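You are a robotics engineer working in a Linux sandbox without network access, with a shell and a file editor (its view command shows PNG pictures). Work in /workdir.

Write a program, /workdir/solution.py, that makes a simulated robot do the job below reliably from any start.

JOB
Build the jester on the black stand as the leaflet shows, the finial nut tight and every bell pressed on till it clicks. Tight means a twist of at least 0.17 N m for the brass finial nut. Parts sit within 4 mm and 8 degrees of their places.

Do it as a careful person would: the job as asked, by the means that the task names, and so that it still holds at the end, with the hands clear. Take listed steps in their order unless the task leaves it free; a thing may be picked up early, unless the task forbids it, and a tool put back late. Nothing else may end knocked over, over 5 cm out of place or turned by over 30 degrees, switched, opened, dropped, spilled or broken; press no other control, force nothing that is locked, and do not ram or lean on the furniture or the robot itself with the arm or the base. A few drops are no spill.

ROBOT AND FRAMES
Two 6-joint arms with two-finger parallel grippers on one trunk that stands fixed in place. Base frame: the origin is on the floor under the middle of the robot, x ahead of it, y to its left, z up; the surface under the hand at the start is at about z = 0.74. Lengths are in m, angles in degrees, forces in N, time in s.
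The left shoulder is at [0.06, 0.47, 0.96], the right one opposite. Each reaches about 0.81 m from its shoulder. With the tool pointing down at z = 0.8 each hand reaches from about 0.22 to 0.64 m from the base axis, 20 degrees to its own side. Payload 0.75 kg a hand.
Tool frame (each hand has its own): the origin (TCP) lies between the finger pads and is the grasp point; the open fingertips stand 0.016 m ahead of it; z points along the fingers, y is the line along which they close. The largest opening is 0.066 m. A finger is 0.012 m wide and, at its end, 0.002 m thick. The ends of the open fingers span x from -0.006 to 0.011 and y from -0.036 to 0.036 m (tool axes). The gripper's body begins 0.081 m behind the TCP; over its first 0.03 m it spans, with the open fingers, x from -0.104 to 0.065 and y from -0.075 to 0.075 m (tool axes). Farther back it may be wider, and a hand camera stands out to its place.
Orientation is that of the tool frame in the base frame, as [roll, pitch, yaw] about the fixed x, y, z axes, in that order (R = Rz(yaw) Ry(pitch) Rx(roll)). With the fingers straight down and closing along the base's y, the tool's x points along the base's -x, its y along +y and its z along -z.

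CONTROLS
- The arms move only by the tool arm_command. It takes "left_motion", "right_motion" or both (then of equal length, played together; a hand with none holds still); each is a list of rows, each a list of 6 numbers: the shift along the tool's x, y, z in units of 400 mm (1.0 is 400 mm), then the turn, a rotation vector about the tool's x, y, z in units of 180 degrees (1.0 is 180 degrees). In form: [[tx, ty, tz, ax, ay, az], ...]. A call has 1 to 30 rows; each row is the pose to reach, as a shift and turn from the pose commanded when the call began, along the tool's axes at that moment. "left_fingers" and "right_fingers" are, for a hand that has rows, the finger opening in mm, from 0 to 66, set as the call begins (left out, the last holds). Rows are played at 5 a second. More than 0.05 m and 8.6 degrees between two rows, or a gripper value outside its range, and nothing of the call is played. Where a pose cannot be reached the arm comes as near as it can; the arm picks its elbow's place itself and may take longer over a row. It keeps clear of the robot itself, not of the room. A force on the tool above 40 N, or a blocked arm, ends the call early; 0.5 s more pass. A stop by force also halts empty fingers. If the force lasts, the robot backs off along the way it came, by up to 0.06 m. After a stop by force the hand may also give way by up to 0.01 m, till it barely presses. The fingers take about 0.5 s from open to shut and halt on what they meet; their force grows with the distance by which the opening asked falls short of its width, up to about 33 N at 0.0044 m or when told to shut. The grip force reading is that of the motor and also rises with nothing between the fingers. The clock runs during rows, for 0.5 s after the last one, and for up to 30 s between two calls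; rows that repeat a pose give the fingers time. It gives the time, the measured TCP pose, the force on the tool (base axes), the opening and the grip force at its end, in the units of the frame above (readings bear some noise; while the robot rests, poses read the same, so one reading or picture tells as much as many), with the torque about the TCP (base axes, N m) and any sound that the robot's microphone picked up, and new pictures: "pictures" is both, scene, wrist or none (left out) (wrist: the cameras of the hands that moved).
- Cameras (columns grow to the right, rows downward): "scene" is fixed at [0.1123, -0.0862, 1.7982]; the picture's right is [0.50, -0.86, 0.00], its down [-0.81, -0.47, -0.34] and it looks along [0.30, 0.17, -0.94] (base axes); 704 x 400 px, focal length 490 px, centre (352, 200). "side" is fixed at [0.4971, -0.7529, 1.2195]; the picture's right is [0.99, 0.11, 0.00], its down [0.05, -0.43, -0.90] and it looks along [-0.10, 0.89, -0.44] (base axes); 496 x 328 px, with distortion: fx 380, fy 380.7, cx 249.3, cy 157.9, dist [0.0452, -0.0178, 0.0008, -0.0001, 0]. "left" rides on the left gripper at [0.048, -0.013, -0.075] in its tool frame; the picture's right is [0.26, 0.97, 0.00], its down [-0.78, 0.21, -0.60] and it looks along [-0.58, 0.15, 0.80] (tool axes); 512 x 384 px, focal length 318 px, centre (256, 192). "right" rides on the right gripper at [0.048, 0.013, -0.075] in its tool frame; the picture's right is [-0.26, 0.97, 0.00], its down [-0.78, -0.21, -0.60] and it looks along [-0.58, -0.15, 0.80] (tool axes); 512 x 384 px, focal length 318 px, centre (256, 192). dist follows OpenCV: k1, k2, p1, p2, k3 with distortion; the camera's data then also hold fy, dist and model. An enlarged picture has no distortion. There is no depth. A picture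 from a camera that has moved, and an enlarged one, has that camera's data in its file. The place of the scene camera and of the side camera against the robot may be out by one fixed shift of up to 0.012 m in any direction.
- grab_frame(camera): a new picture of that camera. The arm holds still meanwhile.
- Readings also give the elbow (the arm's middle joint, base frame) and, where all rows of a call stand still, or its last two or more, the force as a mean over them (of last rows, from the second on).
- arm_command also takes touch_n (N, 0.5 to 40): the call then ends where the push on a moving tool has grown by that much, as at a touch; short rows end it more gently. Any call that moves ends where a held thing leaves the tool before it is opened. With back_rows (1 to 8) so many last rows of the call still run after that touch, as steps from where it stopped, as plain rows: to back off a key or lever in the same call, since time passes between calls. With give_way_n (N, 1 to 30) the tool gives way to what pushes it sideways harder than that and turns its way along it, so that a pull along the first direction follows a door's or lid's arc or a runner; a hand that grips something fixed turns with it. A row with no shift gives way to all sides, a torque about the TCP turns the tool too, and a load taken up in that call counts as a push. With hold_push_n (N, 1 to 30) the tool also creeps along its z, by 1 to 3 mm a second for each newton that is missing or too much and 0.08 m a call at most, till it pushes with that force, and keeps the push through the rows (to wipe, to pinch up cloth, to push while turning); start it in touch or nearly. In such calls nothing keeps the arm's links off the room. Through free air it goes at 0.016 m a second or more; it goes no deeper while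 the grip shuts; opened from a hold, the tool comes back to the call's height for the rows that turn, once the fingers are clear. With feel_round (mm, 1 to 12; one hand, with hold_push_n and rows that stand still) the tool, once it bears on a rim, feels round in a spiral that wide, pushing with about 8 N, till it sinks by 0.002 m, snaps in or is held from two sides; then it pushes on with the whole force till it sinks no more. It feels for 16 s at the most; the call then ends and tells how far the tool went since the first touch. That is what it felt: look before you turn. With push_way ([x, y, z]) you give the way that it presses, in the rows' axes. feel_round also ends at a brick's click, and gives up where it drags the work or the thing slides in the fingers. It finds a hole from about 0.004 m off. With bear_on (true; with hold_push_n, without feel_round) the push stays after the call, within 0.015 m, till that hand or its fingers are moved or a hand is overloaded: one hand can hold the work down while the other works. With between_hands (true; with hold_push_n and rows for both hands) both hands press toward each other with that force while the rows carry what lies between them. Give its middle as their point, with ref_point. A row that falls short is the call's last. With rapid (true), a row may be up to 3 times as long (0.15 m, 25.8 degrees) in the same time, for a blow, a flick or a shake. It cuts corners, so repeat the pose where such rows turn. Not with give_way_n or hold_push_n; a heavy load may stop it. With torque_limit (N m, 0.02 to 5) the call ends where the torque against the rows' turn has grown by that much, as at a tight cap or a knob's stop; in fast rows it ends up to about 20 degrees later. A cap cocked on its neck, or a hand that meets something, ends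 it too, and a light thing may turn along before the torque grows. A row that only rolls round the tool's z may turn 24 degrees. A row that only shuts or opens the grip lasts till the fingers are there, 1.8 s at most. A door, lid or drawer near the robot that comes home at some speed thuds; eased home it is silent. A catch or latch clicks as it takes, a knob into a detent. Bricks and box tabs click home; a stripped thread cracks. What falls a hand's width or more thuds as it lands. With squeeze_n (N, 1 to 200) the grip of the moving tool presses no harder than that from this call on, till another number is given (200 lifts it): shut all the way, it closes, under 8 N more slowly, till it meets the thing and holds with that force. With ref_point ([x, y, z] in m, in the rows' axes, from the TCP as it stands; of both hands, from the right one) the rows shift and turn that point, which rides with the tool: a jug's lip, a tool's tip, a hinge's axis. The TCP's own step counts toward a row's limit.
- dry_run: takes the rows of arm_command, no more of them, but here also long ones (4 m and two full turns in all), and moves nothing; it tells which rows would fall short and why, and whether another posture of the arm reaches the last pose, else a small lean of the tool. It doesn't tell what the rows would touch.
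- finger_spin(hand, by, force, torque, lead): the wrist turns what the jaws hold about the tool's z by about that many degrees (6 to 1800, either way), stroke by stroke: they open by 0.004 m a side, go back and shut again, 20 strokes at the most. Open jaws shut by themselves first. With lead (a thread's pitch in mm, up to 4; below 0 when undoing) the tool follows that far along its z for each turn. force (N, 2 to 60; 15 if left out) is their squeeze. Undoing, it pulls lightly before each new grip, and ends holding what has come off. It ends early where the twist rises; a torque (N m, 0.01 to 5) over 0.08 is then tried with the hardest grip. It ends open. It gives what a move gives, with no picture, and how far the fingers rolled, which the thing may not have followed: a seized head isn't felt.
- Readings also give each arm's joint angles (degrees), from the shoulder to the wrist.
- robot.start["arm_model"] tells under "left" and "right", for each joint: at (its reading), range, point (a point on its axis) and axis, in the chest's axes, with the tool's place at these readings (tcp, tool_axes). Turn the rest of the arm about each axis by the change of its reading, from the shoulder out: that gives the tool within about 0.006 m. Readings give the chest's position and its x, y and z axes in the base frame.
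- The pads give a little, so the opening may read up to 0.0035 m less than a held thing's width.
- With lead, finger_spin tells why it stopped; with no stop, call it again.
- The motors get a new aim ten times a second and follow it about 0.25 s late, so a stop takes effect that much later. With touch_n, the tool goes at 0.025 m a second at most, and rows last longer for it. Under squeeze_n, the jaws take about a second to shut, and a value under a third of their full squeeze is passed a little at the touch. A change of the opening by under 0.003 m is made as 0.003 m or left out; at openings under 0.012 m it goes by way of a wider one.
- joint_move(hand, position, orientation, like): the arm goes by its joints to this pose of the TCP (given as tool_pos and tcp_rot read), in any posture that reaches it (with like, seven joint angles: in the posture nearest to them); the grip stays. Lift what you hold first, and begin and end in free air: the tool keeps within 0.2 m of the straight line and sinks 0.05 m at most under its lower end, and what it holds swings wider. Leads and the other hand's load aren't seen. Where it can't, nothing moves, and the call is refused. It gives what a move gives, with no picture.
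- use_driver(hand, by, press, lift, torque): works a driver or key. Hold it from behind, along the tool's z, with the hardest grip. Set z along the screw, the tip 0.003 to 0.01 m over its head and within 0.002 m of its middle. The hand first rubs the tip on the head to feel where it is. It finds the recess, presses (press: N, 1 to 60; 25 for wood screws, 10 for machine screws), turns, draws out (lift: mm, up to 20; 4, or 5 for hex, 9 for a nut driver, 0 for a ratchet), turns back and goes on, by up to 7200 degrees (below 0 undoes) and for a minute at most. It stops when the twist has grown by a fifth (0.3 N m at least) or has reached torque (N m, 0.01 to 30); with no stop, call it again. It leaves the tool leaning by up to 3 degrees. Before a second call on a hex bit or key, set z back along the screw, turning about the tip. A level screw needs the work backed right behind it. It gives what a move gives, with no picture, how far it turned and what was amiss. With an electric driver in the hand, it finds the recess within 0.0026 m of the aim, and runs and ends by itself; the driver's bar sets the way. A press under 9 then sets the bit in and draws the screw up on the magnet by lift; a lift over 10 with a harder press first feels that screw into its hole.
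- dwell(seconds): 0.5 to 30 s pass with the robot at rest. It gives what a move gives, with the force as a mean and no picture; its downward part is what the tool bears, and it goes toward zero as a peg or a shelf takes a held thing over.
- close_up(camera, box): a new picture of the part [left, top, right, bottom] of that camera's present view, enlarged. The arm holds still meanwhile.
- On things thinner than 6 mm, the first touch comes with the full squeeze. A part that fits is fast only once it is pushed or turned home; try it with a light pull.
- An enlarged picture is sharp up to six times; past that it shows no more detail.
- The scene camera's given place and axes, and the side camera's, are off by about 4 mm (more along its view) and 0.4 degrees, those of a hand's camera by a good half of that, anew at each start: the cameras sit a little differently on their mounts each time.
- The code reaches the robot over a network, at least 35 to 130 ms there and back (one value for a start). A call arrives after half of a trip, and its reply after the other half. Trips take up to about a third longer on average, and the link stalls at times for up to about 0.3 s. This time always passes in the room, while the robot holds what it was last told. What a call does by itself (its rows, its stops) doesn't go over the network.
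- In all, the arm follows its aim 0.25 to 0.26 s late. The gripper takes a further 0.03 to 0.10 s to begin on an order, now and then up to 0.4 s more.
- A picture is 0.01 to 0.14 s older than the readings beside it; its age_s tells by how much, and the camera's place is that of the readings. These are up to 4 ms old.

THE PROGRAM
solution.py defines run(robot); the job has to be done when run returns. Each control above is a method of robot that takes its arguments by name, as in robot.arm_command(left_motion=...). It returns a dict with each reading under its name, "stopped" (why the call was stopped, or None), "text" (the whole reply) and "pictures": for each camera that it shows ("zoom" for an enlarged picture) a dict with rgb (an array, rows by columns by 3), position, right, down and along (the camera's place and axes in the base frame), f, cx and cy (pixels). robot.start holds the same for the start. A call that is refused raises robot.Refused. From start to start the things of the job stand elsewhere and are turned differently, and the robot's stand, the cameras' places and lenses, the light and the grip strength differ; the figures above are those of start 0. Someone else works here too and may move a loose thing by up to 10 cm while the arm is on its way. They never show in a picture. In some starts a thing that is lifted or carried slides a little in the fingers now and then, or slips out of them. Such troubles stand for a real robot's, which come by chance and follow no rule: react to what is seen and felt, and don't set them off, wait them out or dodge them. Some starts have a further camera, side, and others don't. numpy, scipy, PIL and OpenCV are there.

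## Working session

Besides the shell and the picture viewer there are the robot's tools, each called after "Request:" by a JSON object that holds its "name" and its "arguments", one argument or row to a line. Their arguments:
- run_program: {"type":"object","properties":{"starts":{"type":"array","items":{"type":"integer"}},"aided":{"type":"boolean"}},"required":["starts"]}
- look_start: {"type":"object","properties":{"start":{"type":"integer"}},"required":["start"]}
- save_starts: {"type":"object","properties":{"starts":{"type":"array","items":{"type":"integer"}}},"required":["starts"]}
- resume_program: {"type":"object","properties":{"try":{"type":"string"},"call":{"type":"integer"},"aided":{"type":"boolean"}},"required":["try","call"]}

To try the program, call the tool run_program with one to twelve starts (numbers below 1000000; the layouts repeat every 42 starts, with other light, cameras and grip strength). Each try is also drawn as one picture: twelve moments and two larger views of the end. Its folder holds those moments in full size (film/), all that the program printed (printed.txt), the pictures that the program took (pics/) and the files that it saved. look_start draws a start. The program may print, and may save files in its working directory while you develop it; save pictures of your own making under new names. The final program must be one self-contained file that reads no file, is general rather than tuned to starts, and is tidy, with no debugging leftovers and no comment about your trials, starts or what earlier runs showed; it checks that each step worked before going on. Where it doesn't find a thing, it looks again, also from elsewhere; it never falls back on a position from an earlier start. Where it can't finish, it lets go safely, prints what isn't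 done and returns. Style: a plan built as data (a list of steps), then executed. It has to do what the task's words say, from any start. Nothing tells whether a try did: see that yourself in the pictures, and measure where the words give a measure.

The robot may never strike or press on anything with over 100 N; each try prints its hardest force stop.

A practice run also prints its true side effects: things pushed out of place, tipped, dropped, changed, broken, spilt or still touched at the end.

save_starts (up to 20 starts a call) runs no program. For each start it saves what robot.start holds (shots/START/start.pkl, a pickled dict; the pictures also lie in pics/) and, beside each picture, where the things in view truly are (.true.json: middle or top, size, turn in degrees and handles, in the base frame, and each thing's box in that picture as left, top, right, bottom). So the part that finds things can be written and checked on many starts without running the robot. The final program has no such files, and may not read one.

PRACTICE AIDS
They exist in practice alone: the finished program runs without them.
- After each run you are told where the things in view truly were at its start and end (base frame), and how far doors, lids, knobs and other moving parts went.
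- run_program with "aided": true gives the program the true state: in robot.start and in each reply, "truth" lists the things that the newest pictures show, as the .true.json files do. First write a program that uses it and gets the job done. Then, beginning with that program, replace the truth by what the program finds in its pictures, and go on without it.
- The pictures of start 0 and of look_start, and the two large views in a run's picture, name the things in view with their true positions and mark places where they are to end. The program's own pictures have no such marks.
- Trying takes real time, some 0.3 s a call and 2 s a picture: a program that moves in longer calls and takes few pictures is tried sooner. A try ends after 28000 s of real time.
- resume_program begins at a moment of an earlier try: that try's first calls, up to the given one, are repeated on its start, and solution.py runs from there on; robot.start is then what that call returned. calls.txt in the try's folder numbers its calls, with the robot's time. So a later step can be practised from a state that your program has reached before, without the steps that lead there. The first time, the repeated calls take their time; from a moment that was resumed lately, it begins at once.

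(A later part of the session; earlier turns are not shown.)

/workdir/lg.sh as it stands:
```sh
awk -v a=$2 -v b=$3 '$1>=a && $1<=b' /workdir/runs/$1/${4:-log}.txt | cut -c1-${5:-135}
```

```bash
cd /workdir && cat src/k_hands.py src/n_plan.py
```

```text
# ---------------------------------------------------------------- taking, passing and setting down

PINCH = FINGERTIP - 4 * MM * Z
EXACT = 0.05 * MM


def close_on(bench, arm, thing, grasp, squeeze=200):
    """Takes a last look at a thing, brings the fingers round it and shuts them."""
    kind = thing.kind
    bench.make_way_for(arm)
    arm.fingers(grasp.opening)
    bench.travel(arm, arm.chain.joints(backed(thing.pose @ grasp.frame, STAND_OFF)))
    bench.sight_grid(arm)
    picture = bench.shoot(arm, thing.middle, kind.shape.radius + 8 * MM)
    metres, degrees = (1.5 * MM, 2.5) if bench.other(arm).held else ([1.5 * MM, 1.5 * MM, 0.3 * MM], [0.7, 0.7, 1.5])
    seen = bench.refit(thing, free(metres, degrees, about=thing.middle - origin(thing.pose)), [picture])
    if seen.share < 0.45 * kind.clarity:
        raise Setback('the %s has moved' % kind.name)
    tool = seen.pose @ grasp.frame
    arm.glide(backed(tool, 0.03))
    arm.settle(backed(tool, 0.02), tool[:3, 2], within=0.6 * MM)
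    arm.glide(tool, 3 * MM)
    if norm(carry(arm.pose, FINGERTIP) - carry(tool, FINGERTIP)) > 4 * MM:
        raise Setback('the fingers do not get round the %s' % kind.name)
    arm.fingers(0, 7, squeeze_n=squeeze)
    if arm.width < 0.8 * grasp.width - 3 * MM:
        raise Setback('the fingers missed the %s' % kind.name)
    grip = inverse(arm.pose) @ seen.pose
    arm.held, arm.grip = thing, shift(-carry(grip @ grasp.frame, PINCH)[1] * Y) @ grip


def slit_poses(arm, picture):
    """For places along the fingers, the pose of the held bell that lays the slits in its top on dark lines."""
    bell, pose = arm.held.kind, arm.pose @ arm.grip
    centre, radius = carry(pose, bell.shape.middle), bell.grasps.width[0] / 2
    sight = origin(picture.pose) - centre
    pixels = MM * picture.focal / norm(sight)
    light = np.log(cv2.GaussianBlur(picture.rgb.mean(2), (0, 0), 0.15 * pixels) + 8)
    disc = cv2.getStructuringElement(cv2.MORPH_ELLIPSE, (2 * int(0.9 * pixels) + 1,) * 2)
    lines = cv2.GaussianBlur(ramp(cv2.morphologyEx(light, cv2.MORPH_BLACKHAT, disc), 0.15, 0.6), (0, 0), 0.25 * pixels)
    pitch, roll, yaw = lattice(range(-150, 151, 5), range(-24, 25, 6), range(-42, 43, 6)).T * DEG
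    turns = turn(arm.pose[:3, 1], pitch) @ turn(arm.pose[:3, 0], roll) @ frame(rotvec_of(pose)) @ turn(Z, yaw)
    spokes = swing(turns, swing(tool_axes(*lattice(range(0, 360, 90), range(4, 56, 7)).T * DEG), -Z))
    facing = ramp(spokes @ unit(sight), 0.2, 0.5)
    for middle in centre + np.outer(np.r_[0:-13:-1.5, 1.5, 3] * MM, arm.pose[:3, 2]):
        marks = dot(sample(lines, picture.project(middle + radius * spokes)) - 0.2, facing) + np.cos(pitch) - roll ** 2
        yield shift(middle) @ turns[marks.argmax()] @ shift(-bell.shape.middle)


def slipped_poses(arm):
    """The held thing's supposed pose, and those after the turns that it may make between the fingers."""
    wide = arm.held.kind.lean > 90
    slips = lattice([0, -20, 20], [0, -20, 20, -40, 40], [0, -22, 22]) if wide else np.outer([0, -12, 12], Y)
    return arm.pose @ frame(slips * DEG, PINCH) @ shift(-PINCH) @ arm.grip


def fit_grip(bench, arm, pictures):
    """Finds out from pictures how the held thing sits in the fingers."""
    thing, kind = arm.held, arm.held.kind
    poses = list(slit_poses(arm, pictures[0])) if kind in BELLS else slipped_poses(arm)
    freedom = free([MM, 0.4 * MM, MM], [2, 3, 2], arm.pose, swing(arm.pose, PINCH - origin(arm.grip)))
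    seen = bench.refit(thing, freedom, pictures, poses[:1], SLIT_BELLS.get(kind))
    if kind in BELLS or seen.share < 0.9 * kind.clarity:
        other = bench.refit(thing, freedom * (1 if kind in BELLS else 3), pictures, poses, SLIT_BELLS.get(kind))
        seen = seen.or_else(other, 1.25)
    if seen.share < 0.45 * kind.clarity:
        raise Setback('the %s is not made out in the fingers' % kind.name)
    thing.pose, arm.grip = seen.pose, inverse(arm.pose) @ seen.pose


def check_grip(bench, arm):
    """Looks at the held thing; returns the picture."""
    picture = bench.shoot(arm, arm.held.middle, min(arm.held.kind.shape.radius + 12 * MM, 0.055))
    picture.slack = EXACT
    fit_grip(bench, arm, [picture])
    return picture


def draw_out(bench, arm, rack):
    """Draws a horn upright out of the loose rack; where that comes along, it goes back and tries at a slight lean."""
    horn, start = arm.held, arm.pose

    def look():
        check_grip(bench, arm)
        seen = bench.refit(rack, free(2.5 * MM, 1.5, about=tenon - origin(rack.pose)), [bench.shoot(arm)])
        return carry(seen.pose @ inverse(rack.pose), tenon)[2] if seen.share > 0.4 * RACK.clarity else np.nan

    def go(height):
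        arm.glide(frame(lean, tenon + height * Z) @ upright @ inverse(arm.grip), 2 * MM)

    tenon = carry(horn.pose, -TENON / 2 * MM * Z)
    rest, leans = look(), itertools.cycle(np.r_[[0 * Z], np.c_[ring_of(2.5 * DEG, 4), [0] * 4]])
    tenon, upright = carry(horn.pose, -TENON / 2 * MM * Z), turn(Z, azimuth(horn.pose[:3, 0])) @ shift(TENON / 2 * MM * Z)
    lean, drawn = next(leans), 0.
    for _ in range(10):
        go(drawn + 8 * MM)
        if look() > rest + 3 * MM:
            lean = next(leans)
            go(max(drawn - 2 * MM, 0))
        drawn = horn.pose[2, 3] - tenon[2] - TENON / 2 * MM
        if drawn > (TENON + 2) * MM:
            return follow_rack(bench, rack, [bench.shoot(arm)])
    arm.glide(start, 2 * MM)
    let_go(arm)
    raise Setback('the %s sticks in the rack' % horn.kind.name)


def lift_off(bench, arm):
    """Takes the held thing straight up till it is free."""
    thing, end = arm.held, shift(lift_for(bench, arm.held) * Z) @ arm.pose
    for rack in bench.those(RACK) * (thing.kind in HORNS):
        if (abs(carry(inverse(rack.pose) @ thing.pose, -TENON * MM * Z)) < [0.015, 0.1, 0.02]).all():
            draw_out(bench, arm, rack)
    arm.glide(end)


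def pick_up(bench, arm, thing, grasp, squeeze=200):
    thing.lay = thing.pose
    close_on(bench, arm, thing, grasp, squeeze)
    lift_off(bench, arm)
    arm.fingers(0, 2, squeeze_n=200)
    check_grip(bench, arm)


def lift_for(bench, thing):
    """How far a thing has to go straight up to be free."""
    post = carry(bench.those(STAND)[0].pose, POST_TOP * MM * Z) - origin(thing.pose)
    return max(LIFT, post[2] + 0.015) if norm(post[:2]) < 10 * MM else LIFT


def let_go(arm):
    arm.held = None
    arm.fingers(arm.width + 10 * MM)
    arm.glide(backed(arm.pose, STAND_OFF), 4 * MM)


def set_down(bench, arm, puts=None):
    """Sets the held thing down where it will be easy to take again, for these puts if any are given."""
    thing = arm.held
    for poses in resting_poses(bench, thing, [arm, puts.arm] if puts and thing.kind not in HORNS else bench.arms):
        holds = Holds(bench, arm, thing, present_grasp(arm), poses, LIFT)
        if holds.best(0)[0] < np.inf:
            holds.strains += puts.handiness(bench, thing, poses)[:, None] if puts else 0
            pose = holds.best(0)[1]
            tool = pose @ inverse(arm.grip)
            with contextlib.suppress(NoWay):
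                bench.make_way_for(arm)
                bench.travel(arm, arm.chain.joints(shift(LIFT * Z) @ tool))
                arm.settle(shift(8 * MM * Z) @ tool, -Z, within=1.5 * MM)
                arm.glide(shift(-1.5 * MM * Z) @ tool, 2 * MM)
                return let_go(arm)
    raise Setback('there is no way to set the %s down' % thing.kind.name)


def hand_over(bench, giver, puts):
    thing, taker = giver.held, puts.arm
    cost, pose, grasp = Meeting(bench, thing, present_grasp(giver), puts).best(0)
    if cost == np.inf:
        raise Setback('the %s cannot be passed on as it is held' % thing.kind.name)
    bench.travel(giver, giver.chain.joints(pose @ inverse(giver.grip)))
    check_grip(bench, giver)
    close_on(bench, taker, thing, grasp)
    let_go(giver)
    check_grip(bench, taker)
    bench.park(giver)


def easiest_pick(bench, thing):
    """The cost, the grasp and the arm for just getting hold of a thing, be it awkwardly."""
    return cheapest((*best_grasp(Holds(bench, arm, thing, grasps, thing.pose, lift_for(bench, thing))), arm)
                    for arm in bench.arms for grasps in (thing.kind.grasps, thing.kind.makeshifts))


def relay(bench, thing, puts=None):
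    """Moves a thing to a handier place on the mat."""
    cost, grasp, arm = easiest_pick(bench, thing)
    if cost == np.inf:
        raise Setback('neither hand can get hold of the %s' % thing.kind.name)
    pick_up(bench, arm, thing, grasp, 12)
    set_down(bench, arm, puts)


def fetch(bench, thing, seats, rise, sight_seat):
    """Gets a thing into a hand that can seat it, by way of the other hand or the mat if need be; returns that arm."""
    kind = thing.kind
    for detour in DETOUR * np.array([1, 3, 20, 20]):
        inspect(bench, thing)
        picks = {arm: Holds(bench, arm, thing, kind.grasps, thing.pose, lift_for(bench, thing)) for arm in bench.arms}
        puts = {arm: Holds(bench, arm, thing, kind.grasps, seats, rise) for arm in bench.arms}
        put_cost, _, fitter = cheapest((*best_grasp(puts[arm]), arm) for arm in bench.arms)
        if put_cost == np.inf:
            raise Setback('neither hand can bring the %s to its place' % kind.name)
        ways = [(*best_grasp(picks[arm], puts[arm]), arm, arm) for arm in bench.arms]
        if kind in HORNS and cheapest(ways)[0] > DETOUR:
            ways += [(*best_grasp(picks[giver], Meeting(bench, thing, kind.grasps, puts[taker]), patience=50), giver, taker)
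                     for giver, taker in itertools.permutations(bench.arms) if picks[giver].costs.min() < np.inf]
        cost, grasp, picker, arm = cheapest(ways)
        if cost < DETOUR or cost < easiest_pick(bench, thing)[0] + put_cost + detour:
            sight_seat(arm)
            pick_up(bench, picker, thing, grasp)
            if picker is not arm:
                hand_over(bench, picker, puts[arm])
            return arm
        relay(bench, thing, puts[fitter])
    raise Setback('the %s does not come to lie handily' % kind.name)


# ---------------------------------------------------------------- the plan

@dataclass
class Place:
    """A seat for a kind of thing in its host's frame; entry: the height over it at which the two first meet."""
    kind: Kind
    host: Kind
    seat: np.ndarray
    entry: float
    fasten: object = slide_home

    @property
    def tip(self):
        """The point of the thing that meets its host first."""
        return -TENON * MM * Z * (self.kind in HORNS)

    @property
    def mouth(self):
        """The point of the host that the tip meets."""
        return carry(self.seat, self.tip + self.entry * Z)

    @property
    def rise(self):
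        return self.entry + 0.018

    @property
    def turns(self):
        return self.seat @ spins(max(self.kind.symmetry, STAND.symmetry * (self.host is STAND)))


@dataclass
class Step:
    words: str
    action: object
    places: list


def on_post(kind, height):
    return [Place(kind, STAND, shift(height * MM * Z), (POST_TOP - height) * MM)]


def loose(bench, kind, place):
    """A loose thing of a kind: the one that is at the place already, or else the handiest."""
    if bench.misses(kind):
        look_for(bench, kind)
    return min((thing for thing in bench.those(kind) if not thing.host), key=lambda thing: (
        norm(origin(thing.pose) - place) > 0.015,
        thing.tries + norm(thing.middle - bench.nearest_arm(thing.middle).chain.shoulder)))


def measure_stand(bench):
    """Finds out how the square post is turned."""
    stand = loose(bench, STAND, origin(bench.mat))
    try:
        sight_host(bench, bench.nearest_arm(stand.middle), stand, 0.14 * Z)
    except Setback:
        bench.forget(stand)
        raise


def clear_space(bench, place, stand):
    """Moves aside the small things that the ruff would cover, unless that proves too hard."""
    def is_covered(thing):
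        skin = carry(inverse(stand.pose) @ thing.pose, thing.kind.shape.skin)
        return thing.kind.lean > 90 and norm(skin[:, :2], axis=1).min() < place.kind.shape.radius + 8 * MM

    for thing in list(filter(is_covered, bench.things)) * (bench.setbacks < 4):
        inspect(bench, thing)
        if is_covered(thing):
            relay(bench, thing)


def fell_into_place(bench, place, host):
    """Looks whether a thing that was lost over its place is there; tells whether that leaves nothing to do."""
    seat = origin(host.pose @ place.seat)
    lost = [thing for thing in bench.phantoms if thing.kind is place.kind and norm((origin(thing.pose) - seat)[:2]) < 0.04]
    if lost and bench.misses(place.kind) and is_seated(bench, bench.nearest_arm(seat), lost[-1], host, place.seat):
        bench.phantoms.remove(lost[-1])
        bench.things.append(Thing(place.kind, lost[-1].pose, None if place.fasten is click_on else host))
        return place.fasten is not click_on
    return False


def fit_one(bench, place, host):
    """Fetches one thing, fastens it in its place and makes sure that it is there."""
    if fell_into_place(bench, place, host):
        return
    thing = loose(bench, place.kind, origin(host.pose @ place.seat))
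    thing.tries += 1
    arm = fetch(bench, thing, host.pose @ place.turns, place.rise, lambda arm: sight_host(bench, arm, host, place.mouth))
    guide = Guide(bench, arm, place, host)
    guide.line_up()
    place.fasten(guide)
    arm.ease()
    let_go(arm)
    if thing.kind is HEAD:
        host.pose = guide.seat @ inverse(place.seat)
    thing.pose = host.pose @ place.seat
    if place.fasten is not click_on and not is_seated(bench, arm, thing, host, place.seat):
        raise Setback('the %s is not in its place' % thing.kind.name)
    thing.host = host


PLAN = [
    Step('clear the space round the stand', clear_space, on_post(RUFF, 38)),
    Step('put the ruff on the post', fit_one, on_post(RUFF, 38)),
    Step('press the silver bells on the ruff', fit_one,
         [Place(SILVER_BELL, RUFF, shift(at * MM), PIN_LENGTH * MM, click_on) for at in RUFF_PINS]),
    Step('put the frill on the post', fit_one, on_post(FRILL, 54)),
    Step('put the head on the post', fit_one, on_post(HEAD, 67)),
    Step('put the crown on the post', fit_one, on_post(CROWN, 123)),
    Step('set the nut on the thread', fit_one, [Place(NUT, CROWN, shift(28 * MM * Z), 5 * MM)]),
    Step('screw the nut tight', screw_tight, [Place(NUT, CROWN, shift(22 * MM * Z), 6 * MM)]),
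    Step('stand the horns in the crown', fit_one,
         [Place(kind, CROWN, spin @ shift(CROWN_HOLE * MM), TENON * MM) for kind, spin in zip(HORNS * 2, spins(4))]),
    Step('press the gold bells on the horns', fit_one,
         [Place(GOLD_BELL, horn, shift(HORN_PIN * MM), PIN_LENGTH * MM, click_on) for horn in HORNS]),
]


def free_hands(bench):
    """After a setback: backs off, and sets down what is still held."""
    for arm in sorted(bench.arms, key=lambda arm: bool(arm.held)):
        arm.fingers(0 if arm.held else None)
        if arm.held and arm.width < 3 * MM:
            bench.forget(arm.held)
            arm.held = None
        if arm.held:
            lift_off(bench, arm)
            with contextlib.suppress(Setback):
                check_grip(bench, arm)
            set_down(bench, arm)
        elif Room(bench, arm).clearance(arm.q, arm.width) < 0.012:
            let_go(arm)
        arm.take_aim()


def stand_back(bench):
    free_hands(bench)
    for arm in bench.arms:
        bench.park(arm)


def persist(bench, action, *arguments, tries=12):
    """Does something, starting afresh with free hands after each setback; tells whether it got done."""
    for bench.setbacks in range(tries):
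        try:
            if bench.setbacks:
                free_hands(bench)
            action(bench, *arguments)
            return True
        except (Setback, bench.robot.Refused) as setback:
            print('Setback:', setback)
    return False


def carry_out(bench, step):
    """Fills a step's places, the farthest first, as the nearer things would be in the way."""
    shoulder = bench.nearest_arm(bench.those(STAND)[0].middle).chain.shoulder
    jobs = [(place, host) for place in step.places for host in bench.those(place.host)]
    jobs.sort(key=lambda job: -norm(origin(job[1].pose @ job[0].seat) - shoulder))
    return all(persist(bench, step.action, *job) for job in jobs)


def run(robot):
    bench, to_do = Bench(robot), list(PLAN)
    if persist(bench, survey, tries=2) and persist(bench, measure_stand):
        while to_do and carry_out(bench, to_do[0]):
            print('Done:', to_do.pop(0).words)
    persist(bench, stand_back, tries=3)
    for step in to_do:
        print('Not done:', step.words)
```

```bash
cd /workdir && cat src/i_handling.py src/j_survey.py src/m_nut.py
```

```text
# ---------------------------------------------------------------- choosing grasps

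LIFT = 0.03
STAND_OFF = 0.045
LEAST_ROOM = 0.6 * MM
DETOUR = 5.


def backed(pose, distance):
    return pose @ shift(-np.multiply.outer(distance, Z))


def spins(count):
    return turn(Z, np.arange(count) * 2 * np.pi / count)


def present_grasp(arm):
    width = np.array([arm.width + 2 * MM])
    return Grasps(inverse(arm.grip)[None], width, np.minimum(width + 7 * MM, FULLY_OPEN), np.zeros(1))


def rough_strain(arm, tools, grace=0.):
    """The strain of a stack of tool poses, quickly reckoned; infinite where the palm would be in the table."""
    strains = np.full(tools.shape[:-2], np.inf)
    lowest = (tools[..., 2, :3] @ PALM.quads[:, 0].T).min(-1) + tools[..., 2, 3]
    wrists = origin(tools) - arm.chain.hand * tools[..., :3, 2] - arm.chain.shoulder
    possible = (lowest > TABLE_Z + 6 * MM) & (norm(wrists, axis=-1) < arm.chain.upper + arm.chain.fore + 0.03)
    if possible.any():
        strains[possible] = strain(arm.chain.joints(tools[possible], rounds=1), grace)
    return strains


class Holds:
    """How well an arm can hold a thing by each of some grasps, at any of some poses and lifted from there."""

    def __init__(self, bench, arm, thing, grasps, poses, rise):
        last_resort = grasps is thing.kind.makeshifts and bench.setbacks > 1
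        self.arm, self.rise, self.room = arm, rise, Room(bench, arm, bench.bodies(thing), last_resort)
        self.grasps, self.poses = grasps, np.reshape(poses, (-1, 4, 4))
        tools = self.poses[:, None] @ grasps.frame
        self.grace = GRACE * (grasps is not thing.kind.grasps)
        self.strains = sum(rough_strain(arm, at, self.grace) / 2 for at in (tools, shift(rise * Z) @ tools))
        self.strains += bench.whims(len(grasps.cost))
        for side in FINGERS:
            n, k = np.nonzero(self.strains < np.inf)
            fingers = tools[n, k] @ shift(side * grasps.opening[k, None] / 2 * Y)
            touching = self.room.room_for(carry(fingers, thinned(FINGERS[side].points, 8 * MM))) < LEAST_ROOM
            self.strains[n[touching], k[touching]] = np.inf
        self.costs = self.strains.min(0)
        self.cramps = {}

    def cramp(self, tool, grasp):
        """The cost of the nearness of other things to the hand; infinite if it would touch them."""
        lifts = shift(np.linspace(0, self.rise, int(self.rise / 0.015) + 2)[:, None] * Z) @ tool
        q = self.arm.chain.joints(np.r_[backed(tool, np.array([0, 0.01, 0.025, STAND_OFF])), lifts])
        room = self.room.clearance(q[:4], grasp.opening).min() if leeway(q).min() > -self.grace else 0
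        if room > LEAST_ROOM:
            room = min(room, self.room.clearance(q[4:], grasp.width).min())
        return 0.2 + (3.5 * MM / room) ** 1.7 if room > LEAST_ROOM else np.inf

    def handiness(self, bench, thing, poses):
        """For each pose in which the thing might lie, about what it costs to bring it here from there."""
        totals = self.grasps.cost + self.costs
        some = np.argsort(totals)[:1500:1 + len(totals) // 1000]
        picks = Holds(bench, self.arm, thing, self.grasps[some], poses, LIFT)
        return np.minimum((picks.strains + totals[some]).min(1), 15 + 3 * bench.dice.random(len(poses)))

    def best(self, k):
        """The least cost of holding by one grasp, and the pose for it."""
        best = np.inf, None
        for n in np.argsort(self.strains[:, k]):
            if self.strains[n, k] + 0.2 >= best[0]:
                break
            tool = self.poses[n] @ self.grasps.frame[k]
            key = tuple(np.round(tool.ravel(), 4))
            if key not in self.cramps:
                self.cramps[key] = self.cramp(tool, self.grasps[k])
            best = cheapest([best, (self.strains[n, k] + self.cramps[key], self.poses[n])])
        return best


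def best_grasp(*holds, patience=300):
    """The cost of the grasp that suits all the holds best, and that grasp."""
    least = holds[0].grasps.cost + sum(hold.costs for hold in holds)
    best = np.inf, None
    for k in np.argsort(least)[:patience]:
        cost = least[k]
        if cost + 0.3 >= best[0]:
            break
        for hold in holds:
            cost = cost + hold.best(k)[0] - hold.costs[k] if cost < best[0] else np.inf
        best = cheapest([best, (cost, holds[0].grasps[k])])
    return best


def open_place(room, y):
    """A point over the bench, low and near the robot, with space for both hands round it."""
    places = lattice(np.arange(0.3, 0.46, 0.03), [y], MAT_Z + np.arange(0.1, 0.3, 0.02))
    return places[np.argmin(places @ [1.5, 0, 1] - 3 * np.minimum(room.tree.query(places)[0], 0.11))]


class Meeting:
    """How well a thing held by each of some grasps can be passed in the air to the hand that is to seat it."""

    def __init__(self, bench, thing, grasps, puts):
        self.bench, self.thing, self.grasps, self.puts = bench, thing, grasps, puts
        self.taker, self.giver = puts.arm, bench.other(puts.arm)
        self.grace, self.margin = (GRACE, 3 * MM) if self.giver.held else (0, 6 * MM)
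        places = [open_place(puts.room, y) for y in (-0.08, 0, 0.08)]
        turns = attitudes(thing.kind, 90) @ shift(-thing.kind.shape.middle)
        self.poses = (shift(places)[:, None] @ turns).reshape(-1, 4, 4)
        self.takes = []
        for k in np.argsort(puts.grasps.cost + puts.costs)[np.unique(np.geomspace(1, 600, 70).astype(int)) - 1]:
            take, cost = puts.grasps[k], puts.best(k)[0]
            if cost < np.inf:
                self.takes.append((cost + take.cost + rough_strain(self.taker, self.poses @ take.frame), take))
        self.costs = np.full(len(grasps.cost), min((costs.min() for costs, _ in self.takes), default=np.inf) + 2)

    def best(self, k):
        """The least cost for one grasp of the giver's, the thing's pose at the meeting, and the taker's grasp."""
        given = self.grasps.frame[k]
        hand, strains = cKDTree(carry(given, HAND)), rough_strain(self.giver, self.poses @ given, self.grace)
        options = []
        for costs, take in self.takes:
            if norm(carry(given, FINGERTIP) - carry(take.frame, FINGERTIP)) > 9 * MM + self.margin:
                apart = hand.query(carry(take.frame, HAND), distance_upper_bound=0.02)[0].min()
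                if apart > self.margin:
                    totals = costs + strains + 8 * MM / apart
                    options += [(totals[n], self.poses[n], take) for n in np.argsort(totals)[:4] if totals[n] < np.inf]
        for cost, pose, take in sorted(options, key=lambda option: option[0])[:12]:
            giving = self.giver.chain.joints(backed(pose @ given, np.array([0, STAND_OFF])))
            taking = self.taker.chain.joints(backed(pose @ take.frame, np.array([0, STAND_OFF])))
            others, offering = self.bench.bodies(self.thing), self.giver.bodies(giving[0])[2:]
            if (min(leeway(giving).min(), leeway(taking).min()) > -self.grace
                    and self.puts.room.room_for(carry(pose, self.thing.kind.shape.skin)) > 4 * self.margin
                    and Room(self.bench, self.giver, others).clearance(giving, 0.03).min() > 4 * self.margin
                    and Room(self.bench, self.taker, others + offering).clearance(taking, 0.03).min() > 4 * self.margin):
                return cost, pose, take
        return np.inf, None, None


def resting_poses(bench, thing, arms):
    """Sets of poses for setting a thing down where the mat is free and the arms reach it, the best first."""
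    shape = thing.kind.shape
    spots = carry(bench.mat, lattice(np.arange(-0.15, 0.151, 0.015), np.arange(-0.39, 0.391, 0.015), [0]))
    taken = cKDTree(np.concatenate([carry(pose, other.skin)[:, :2] for other, pose in bench.bodies(thing)]))
    room = (taken.query(spots[:, :2])[0] - shape.radius) * bench.on_mat(spots, 0.025 + shape.radius / 2)
    costs = 0.05 / np.clip(room, 1e-6, 0.08) + sum((norm(spots - arm.chain.shoulder, axis=1) / 0.6) ** 6 for arm in arms)
    steady = list(turn(X, np.array([90, -90] if thing.kind in HORNS else [0]) * DEG))
    as_it_lay, as_held = [frame(rotvec_of(thing.lay))], [frame(rotvec_of(thing.pose))]
    for lifts, families in [([0, 3], [steady, as_it_lay])] * 2 + [([0, 6, 15, 25], [steady, as_it_lay, as_held])] * 3:
        spot = spots[costs.argmin()]
        costs[norm(spots - spot, axis=1) < 0.05] += 1
        for family, lift in itertools.product(families, lifts):
            turns = np.concatenate([spins(ROUND) @ attitude for attitude in family])
            low = swing(turns, shape.skin)[..., 2].min(-1) - lift * MM
            yield shift(spot - swing(turns, shape.middle) * [1, 1, 0] - low[:, None] * Z) @ turns


# ---------------------------------------------------------------- looking over the bench

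OUTLOOKS = {'left': [(0, 0.2, 0), (-0.04, 0.33, 80), (0.04, 0.3, 155), (-0.05, 0.08, -80), (0.03, 0.25, -155),
                     (0.02, -0.05, 40)],
            'right': [(-0.04, -0.1, 0), (0.12, -0.2, 80), (0.05, -0.3, 155), (-0.05, -0.33, -80),
                      (-0.03, -0.17, -155), (0.12, -0.38, -40)]}


def locate_mat(bench):
    for arm in bench.arms:
        arm.take_aim()
        bench.park(arm)
    shots = [reply['pictures']['scene'] for reply in (bench.robot.start, bench.robot.grab_frame(camera='scene'))]
    between_arms = lattice(np.arange(0.36, 0.58, 0.01), np.arange(-0.2, 0.3, 0.01), [MAT_Z])
    gain = Picture(shots[1], stated_pose(shots[1])).balance(between_arms)
    bench.mat, share = find_mat([Picture(shot, stated_pose(shot), gain) for shot in shots])
    if share < 0.3:
        raise Setback('the mat is not in sight')


def calibrate(bench, arm):
    """Calibrates an arm on the mat's grid and its camera on its fingers; returns the pictures taken."""
    chain, pictures, postures = arm.chain, [], []
    for x, y, roll in OUTLOOKS[arm.side]:
        bench.overlook(arm, carry(bench.mat, [x, y, 0]), roll * DEG)
        if not pictures:
            places = lattice(np.arange(-0.14, 0.14, 0.005), np.arange(-0.38, 0.38, 0.005), [0])
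            arm.gain = arm.gain * bench.shoot(arm).balance(carry(bench.mat, places))
        pictures.append(bench.sight_grid(arm))
        postures.append(arm.q)
    if len(arm.sightings) < 4:
        raise Setback('the %s camera does not make out the grid' % arm.side)
    from_tool = [Picture(picture.data, chain.mount, arm.gain, slack=0.) for picture in pictures]
    fingers = fit(OPEN, np.eye(4), free(2 * MM, 0.25, about=origin(chain.mount)), from_tool)
    chain.fix_camera(inverse(fingers.pose) @ chain.mount)
    chain.calibrate(arm.sightings)
    for picture, q in zip(pictures, postures):
        picture.pose, picture.hands[:2] = chain.predict(q)[0], arm.bodies(q)[:2]
    bench.park(arm)
    return pictures


def survey(bench):
    locate_mat(bench)
    take_stock(bench, [picture for arm in bench.arms for picture in calibrate(bench, arm)])


def take_stock(bench, pictures):
    """Looks in the pictures for all the things that are not known."""
    search = Search(bench, pictures, bench.things)
    for number, kind in enumerate(STOCK):
        if len(bench.those(kind)) == STOCK[:number].count(kind):
            search.find(kind)


def look_for(bench, kind):
    """Looks round the place where a kind of thing was last missed, then ever wider, till a loose one is known."""
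    missed = [thing.middle for thing in bench.phantoms if thing.kind is kind]
    rounds = [missed[-1] + np.c_[ring_of(0.06, 4), [0] * 4]] if missed and bench.setbacks < 2 else []
    rounds += [carry(bench.mat, lattice(xs, ys, [0])) for xs, ys in
               (([-0.07, 0.12], np.linspace(-0.4, 0.4, 6)), ([-0.1, 0.05, 0.2], np.linspace(-0.52, 0.48, 7)))]
    for points in rounds:
        pictures = []
        for number, point in enumerate(sorted(points, key=lambda point: point[1])):
            arm = bench.nearest_arm(point)
            bench.make_way_for(arm)
            bench.overlook(arm, np.r_[point[:2], MAT_Z], wrapped(2.2 * number, 5.2))
            pictures.append(bench.sight_grid(arm))
        take_stock(bench, pictures)
        if any(not thing.host for thing in bench.those(kind)):
            return
    raise Setback('no %s is in sight' % kind.name)


def follow_rack(bench, rack, pictures):
    seen = bench.refit(rack, free([4 * MM, 4 * MM, 0], [0, 0, 2.5]), pictures)
    if seen.share > 0.4 * RACK.clarity and seen.length > 0.06:
        rack.pose = seen.pose


def inspect(bench, thing):
    """Finds out from close by just how a loose thing lies; forgets it if it is not there."""
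    kind, arm, supposed = thing.kind, bench.nearest_arm(thing.middle), thing.pose
    for _ in range(3):
        whole, pictures = bench.views(arm, thing)
        for rack in bench.those(RACK):
            if (abs(carry(inverse(rack.pose), thing.middle)) < [0.11, 0.17, 0.1]).all():
                follow_rack(bench, rack, whole)
        before, others = thing.middle, bench.bodies(thing)
        seen = best_fit(kind, [thing.pose], 4 * MM, 8, pictures, others)
        for _ in range(1 + (kind in HORNS)):
            seen = best_fit(kind, look_alikes(kind, seen.pose), 2.5 * MM, 12, pictures, others)
        if seen.share < 0.25 * kind.clarity or kind in BELLS and bench.is_taken(carry(seen.pose, kind.shape.middle), thing):
            break
        thing.pose = seen.pose
        if seen.share > 0.62 * kind.clarity and norm(thing.middle - before) < 6 * MM:
            return
    thing.pose = supposed
    bench.forget(thing)
    raise Setback('the %s is not where it was' % kind.name)


# ---------------------------------------------------------------- the nut

LEAD = 1 * MM / (2 * np.pi)
TIGHT, AMPLY_TIGHT = 0.18, 0.25
TURNING_GRASPS = round_grasps(25, 9.5, 4.5, [0])[0]


class Turner:
    """Turns the nut about the post's axis in strokes, the hand leaning if it cannot stand upright there."""

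    def __init__(self, bench, arm):
        self.bench, self.arm = bench, arm
        (self.stand,), (self.crown,), (self.nut,) = map(bench.those, (STAND, CROWN, NUT))
        room, angles, options = Room(bench, arm, bench.bodies(self.nut)), np.arange(0, -720, -7.5) * DEG, []
        for grasp in TURNING_GRASPS:
            lean = abs(grasp.frame[0, 2])
            self.grasp = shift(-grasp.frame[0, 3] * (lean < 0.01) * X) @ grasp.frame
            q = self.joints(angles)
            costs = np.where((leeway(q) > 4 * DEG) & (room.clearance(q, grasp.opening) > MM), strain(q), np.inf)
            for count in (25, 19, 14, 10, 7):
                means = np.lib.stride_tricks.sliding_window_view(costs, count).mean(1)
                options.append((0.5 * means.min() + 4 * lean + 30 / count, self.grasp, angles[means.argmin():][:count]))
        self.cost, self.grasp, self.angles = cheapest(options)
        self.home = origin(self.stand.pose)

    def tools(self, angles, shifts=0.):
        return shift(origin(self.nut.pose) + shifts) @ turn(Z, angles) @ self.grasp

    def joints(self, angles, shifts=0.):
        return self.arm.chain.joints(self.tools(angles, shifts), rounds=5)

    def look(self):
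        """Sees where the crown is now; returns the nut's height over it, and how far the crown has turned."""
        bench, crown, nut = self.bench, self.crown, self.nut
        pictures = [bench.shoot(self.arm, origin(nut.pose), 0.036)]
        seen = max((fit(CROWN.shape, pose, free([1.2 * MM, 1.2 * MM, 0], [0, 0, 3]), pictures, bench.bodies(crown))
                    for pose in crown.pose @ turn(Z, np.arange(10, -50, -5) * DEG)), key=lambda f: f.share)
        if seen.share < 0.45 * CROWN.clarity:
            raise Setback('the crown is not where it was')
        turned = -gap(crown.pose, seen.pose)[5]
        bench.move(self.stand, seen.pose @ inverse(crown.pose) @ self.stand.pose)
        nut.pose = shift(np.r_[crown.pose[:2, 3], nut.pose[2, 3]])
        nut.pose = bench.refit(nut, free([0, 0, 0.6 * MM], 0), pictures).pose
        return nut.pose[2, 3] - crown.pose[2, 3] - CROWN_HOLE[2] * MM, turned

    def grip(self):
        self.arm.settle(self.tools(self.angles[0]), -Z, within=0.6 * MM)
        self.arm.fingers(0, 5)
        if self.arm.width < 18 * MM:
            raise Setback('the fingers missed the nut')

    def turn(self, angles, push):
        """Turns on, bearing down and drawing a creeping stand back; returns the motors' twist, friction included."""
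        arm, angles, back = self.arm, np.atleast_1d(angles), (self.home - origin(self.stand.pose)) * [1, 1, 0]
        turned, pull = self.angles[0] - angles, unit(back) * 3 * MM * ramp(norm(back), 0.01, 0.02)
        shifts = np.outer(turned, -LEAD * Z) + np.outer(ramp(turned, 0, 45 * DEG), pull)
        arm.play(arm.led(self.joints(angles, shifts), arm.load(PINCH, -push * Z)))
        return -arm.wrench @ gap(*arm.chain.tool(self.joints(angles[-1] - np.array([0, DEG])), true=False)) / DEG

    def release(self):
        self.arm.ease()
        self.arm.fingers(TURNING_GRASPS.opening[0], 2)

    def turn_back(self, angle):
        self.arm.play(self.arm.led(self.joints(np.r_[angle, self.angles[self.angles >= angle][::-1]], MM * Z)))
        self.arm.take_aim()

    def run_down(self):
        """Turns in long strokes till the nut is nearly down; returns how far it still has to go."""
        to_go = np.inf
        while True:
            height, turned = self.look()
            to_go = min(to_go, height)
            angles = self.angles[LEAD * (self.angles[0] - self.angles) < to_go - 0.5 * MM]
            if len(angles) < 7 or turned > 15 * DEG:
                break
            self.grip()
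            self.turn(angles, 4)
            self.release()
            self.turn_back(angles[-1])
            to_go -= 0.6 * LEAD * np.ptp(angles)
        if height > 2 * MM:
            raise Setback('the nut does not go down')
        return height

    def feel(self, push, enough):
        """Makes a short stroke step by step, till the twist is enough; returns the twists."""
        twists = []
        for angle in np.linspace(*self.angles[[0, 6]], 16)[1:]:
            twists.append(self.turn(angle, push))
            if len(twists) > 5 and np.median(twists[-3:]) > enough:
                break
        self.release()
        self.turn_back(angle)
        return twists

    def tighten(self, height):
        """Turns with the hardest grip till the twist is ample, or the fingers have slipped twice on the tight nut."""
        idle, twists = np.median(self.feel(0, np.inf)), [0]
        for _ in range(int((height + MM) / LEAD / np.ptp(self.angles[:7]))):
            self.grip()
            twists.append(median_filter(self.feel(7, idle + AMPLY_TIGHT), 3, mode='constant').max() - idle)
            self.look()
            if twists[-1] > AMPLY_TIGHT or min(twists[-2:]) > TIGHT:
                return print('The nut is tight with %.2f N m' % max(twists))
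        raise Setback('the nut does not get tight')


def screw_tight(bench, place, crown):
    turner = min((Turner(bench, arm) for arm in bench.arms), key=lambda turner: turner.cost)
    if turner.cost == np.inf:
        raise Setback('neither hand has room to turn the nut')
    arm = turner.arm
    sight_host(bench, arm, crown, origin(place.seat))
    tool = turner.tools(turner.angles[0])
    bench.travel(arm, arm.chain.joints(backed(tool, STAND_OFF)), TURNING_GRASPS.opening[0])
    arm.glide(backed(tool, 3 * MM))
    turner.tighten(turner.run_down())
    let_go(arm)
    follow_face(bench, arm)
```

```bash
cd /workdir && cat f.sh; sh f.sh 039_start17 660 1100 | cut -c1-220 | head -150; ls runs/039_start17/pics | head -3
```

```text
echo "== $1"; sh lg.sh $1 $2 $3 | grep -v "CHECK\|align${4:+\\|$4}" | cut -c1-110
== 039_start17
 667    follow_host stand 0.48 [-1.7 -1.3 0.0 0.0 0.0 0.0] #112
 667    is_seated crown 0.57 [-0.1 -0.6 0.3 -0.1 0.1 -3.2] #113
 668 Done: put the crown on the post
 668 FIT nut t 1250 real 1160
 676    inspect nut 0.43 [452.2 280.9 763.0] moved 1.3 tilt 0 #114
 684    follow_host crown 0.34 [-0.1 0.4 -0.5 0.0 0.1 0.1] #115
 684    sight_host crown 0.57 [-0.2 -0.0 0.2 0.0 -0.0 -0.0] #116
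 684    sight_host crown 0.57 [-0.2 0.0 0.2 0.0 -0.0 -0.0] #117
 684   take left nut cost 0.2 w 25/35 lean 23 tilt 0 [-0.0 -0.2 8.6]
 689    close_on nut 0.47 [0.0 -0.3 -0.1 -0.4 -0.1 -0.2] #118
 697    shut w 24.1 [0.7 0.0 1.0]
 698    >> 698 stopped in row 9 (left hand): the held thing left the tool; the commanded pose is now the measu
 698 Setback: the left arm was stopped: stopped in row 9 (left hand): the held thing left the tool; the comman
 698   free_hands
 702 FIT nut t 1315 real 1207
 702   look_for
 723    inspect nut 0.48 [454.3 290.1 762.6] moved 1.9 tilt 0 #119
 731    follow_host crown 0.32 [-0.0 -0.1 -0.2 -0.0 -0.0 0.0] #120
 731    sight_host crown 0.56 [-0.2 -0.0 0.2 -0.0 -0.0 0.0] #121
 731    sight_host crown 0.56 [-0.1 -0.0 0.1 -0.0 -0.0 -0.0] #122
 731   take left nut cost 0.4 w 25/35 lean 30 tilt 0 [-0.0 -0.0 9.0]
 737    close_on nut 0.42 [0.1 -0.9 -0.1 -0.7 -0.5 0.1] #123
 743    shut w 24.3 [0.7 -0.0 -0.3]
 746    grip1 0.44 [-1.2 0.0 0.0 0.9 -1.9 -0.8] w 24.3 #124
 752    grip1 0.48 [0.2 0.2 -0.1 -0.8 0.5 0.1] w 24.3 #125
 758    grip2 0.50 [0.8 -0.0 -0.3 -0.5 2.8 -0.7] w 24.3 #126
 758    take_bearings crown 0.58 [0.5 0.1 -0.3 0.0 0.0 -0.0] #127
 758    take_bearings crown 0.58 [0.5 0.1 -0.3 -0.0 -0.0 -0.0] #128
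 758    bearings [-0.9 1.2 18.9] slip 3 vantages 1
 763     press 6 [1.2 -1.2 6.0] F [3.8 -4.3 14.4]
 764     press 11 [-1.4 1.4 -0.6] F [0.7 -1.5 11.2]
 764    sink [0.3 -0.2 8.3] -> [-1.4 1.4 -0.6] True F [0.7 -1.5 11.2] lean 32
 764    sink [-1.4 1.4 -0.6] -> [-1.4 1.4 -0.6] True F [0.7 -1.5 11.2] lean 32
 765     press 6 [-1.3 1.3 -0.6] F [4.6 -5.1 14.4]
 766     press 12 [-1.7 1.9 -2.4] F [4.8 -5.3 16.6]
 768    >> 768 heard: thud
 781    follow_host crown 0.36 [-0.0 -0.1 0.3 0.1 -0.2 0.2] #129
 781    is_seated nut 0.06 [1.0 -1.1 2.0 -1.1 -3.7 -0.2] #130
 781 Setback: the nut is not in its place
 781   free_hands
 785 FIT nut t 1473 real 1351
 793    inspect nut 0.02 [525.8 47.3 915.2] moved 0.0 tilt 4 #131
 793 Setback: the nut is not where it was
 793   free_hands
 797 FIT nut t 1494 real 1365
 805    follow_host crown 0.35 [-0.1 0.3 -0.1 0.1 0.1 0.0] #132
 805    is_seated nut 0.05 [1.7 -1.0 3.6 -3.7 -1.3 -0.6] #133
 805   look_for
 865    inspect nut 0.33 [373.6 198.6 758.3] moved 10.2 tilt 127 #134
 865   relay
 865   take left nut cost 14.0 w 25/35 lean 15 tilt 15 [-0.3 -0.1 8.8]
 870    close_on nut 0.42 [-0.8 0.1 0.3 -0.6 0.3 -0.8] #135
 877    shut w 24.7 [1.5 -0.0 1.2]
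 880    grip1 0.50 [-1.5 0.1 -1.4 0.2 0.5 -0.2] w 24.3 #136
 880   set_down
 896    inspect nut 0.37 [384.1 407.2 757.7] moved 1.4 tilt 127 #137
 896   relay
 896   take left nut cost 14.0 w 25/35 lean 9 tilt 9 [-0.3 -0.1 8.8]
 901    close_on nut 0.43 [-1.0 -0.8 -0.1 -0.1 -0.4 -0.7] #138
 905    shut w 24.5 [0.5 0.0 -0.9]
 908    grip1 0.48 [-0.3 0.2 -1.1 0.3 0.0 -0.1] w 24.1 #139
 908   set_down
 923    inspect nut 0.44 [386.3 405.8 758.9] moved 1.4 tilt 128 #140
 923   relay
 923   take left nut cost 14.0 w 25/35 lean 3 tilt 2 [-0.3 -0.1 8.8]
 928    close_on nut 0.37 [-0.2 -0.1 0.1 0.1 -0.0 -0.6] #141
 932    shut w 24.5 [-0.1 0.0 -1.0]
 935    grip1 0.49 [-0.3 0.1 0.1 0.1 0.3 0.1] w 24.1 #142
 935   set_down
 950    inspect nut 0.33 [387.2 406.6 758.3] moved 0.8 tilt 127 #143
 950   relay
 950   take left nut cost 14.0 w 25/35 lean 29 tilt 9 [-0.4 -0.1 8.9]
 955    close_on nut 0.48 [-0.1 -0.6 0.1 0.1 -0.2 -0.1] #144
 960    shut w 24.5 [-0.8 -0.0 -0.9]
 963    grip1 0.41 [-0.2 0.2 -1.1 0.2 0.5 -0.5] w 24.3 #145
 963   set_down
 969 Setback: the nut does not come to lie handily
 969   free_hands
 973 FIT nut t 1829 real 1586
 982    inspect nut 0.33 [388.3 406.8 759.4] moved 0.5 tilt 128 #146
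 982   relay
 982   take left nut cost 14.0 w 25/35 lean 16 tilt 16 [-0.3 -0.1 8.8]
 987    close_on nut 0.41 [-0.1 0.1 0.2 -0.1 0.1 -0.4] #147
 994    shut w 24.7 [-0.3 0.0 0.3]
 997    grip1 0.45 [-0.8 0.1 0.6 0.1 0.7 -0.3] w 24.3 #148
 997   set_down
1012    inspect nut 0.44 [386.9 406.9 760.0] moved 1.5 tilt 128 #149
1012   relay
1012   take left nut cost 14.0 w 25/35 lean 26 tilt 25 [-0.2 -0.2 8.8]
1017    close_on nut 0.28 [0.4 0.2 -0.0 -0.1 -0.2 -0.4] #150
1021    shut w 24.5 [0.3 0.0 0.4]
1024    grip1 0.40 [-2.3 0.5 2.7 -20.2 -4.9 18.1] w 24.1 #151
1024   set_down
1039    inspect nut 0.38 [390.8 404.2 758.4] moved 4.6 tilt 127 #152
1039   relay
1039   take left nut cost 14.0 w 25/35 lean 19 tilt 18 [-0.3 -0.1 8.8]
1044    close_on nut 0.39 [-0.5 -0.0 0.2 -0.5 -0.1 -0.7] #153
1048    shut w 24.7 [1.0 -0.0 0.9]
1051    grip1 0.47 [-0.6 0.3 0.1 0.1 0.7 -0.1] w 24.3 #154
1051   set_down
1066    inspect nut 0.43 [385.2 406.1 760.1] moved 1.7 tilt 128 #155
1066   relay
1066   take left nut cost 14.0 w 25/35 lean 11 tilt 10 [-0.3 -0.2 8.8]
1071    close_on nut 0.42 [0.4 0.1 -0.2 -0.3 -0.0 -0.2] #156
1075    shut w 24.5 [-0.5 0.0 -0.3]
1078    grip1 0.50 [0.1 0.2 0.8 0.1 0.9 -0.7] w 24.1 #157
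1078   set_down
1084 Setback: the nut does not come to lie handily
1084   free_hands
1088 FIT nut t 2039 real 1720
1097    inspect nut 0.43 [386.5 406.4 758.6] moved 0.4 tilt 127 #158
1097   relay
1097   take left nut cost 14.0 w 25/35 lean 35 tilt 19 [-0.4 0.1 8.9]
000_left.json
000_left.png
000_right.json
```

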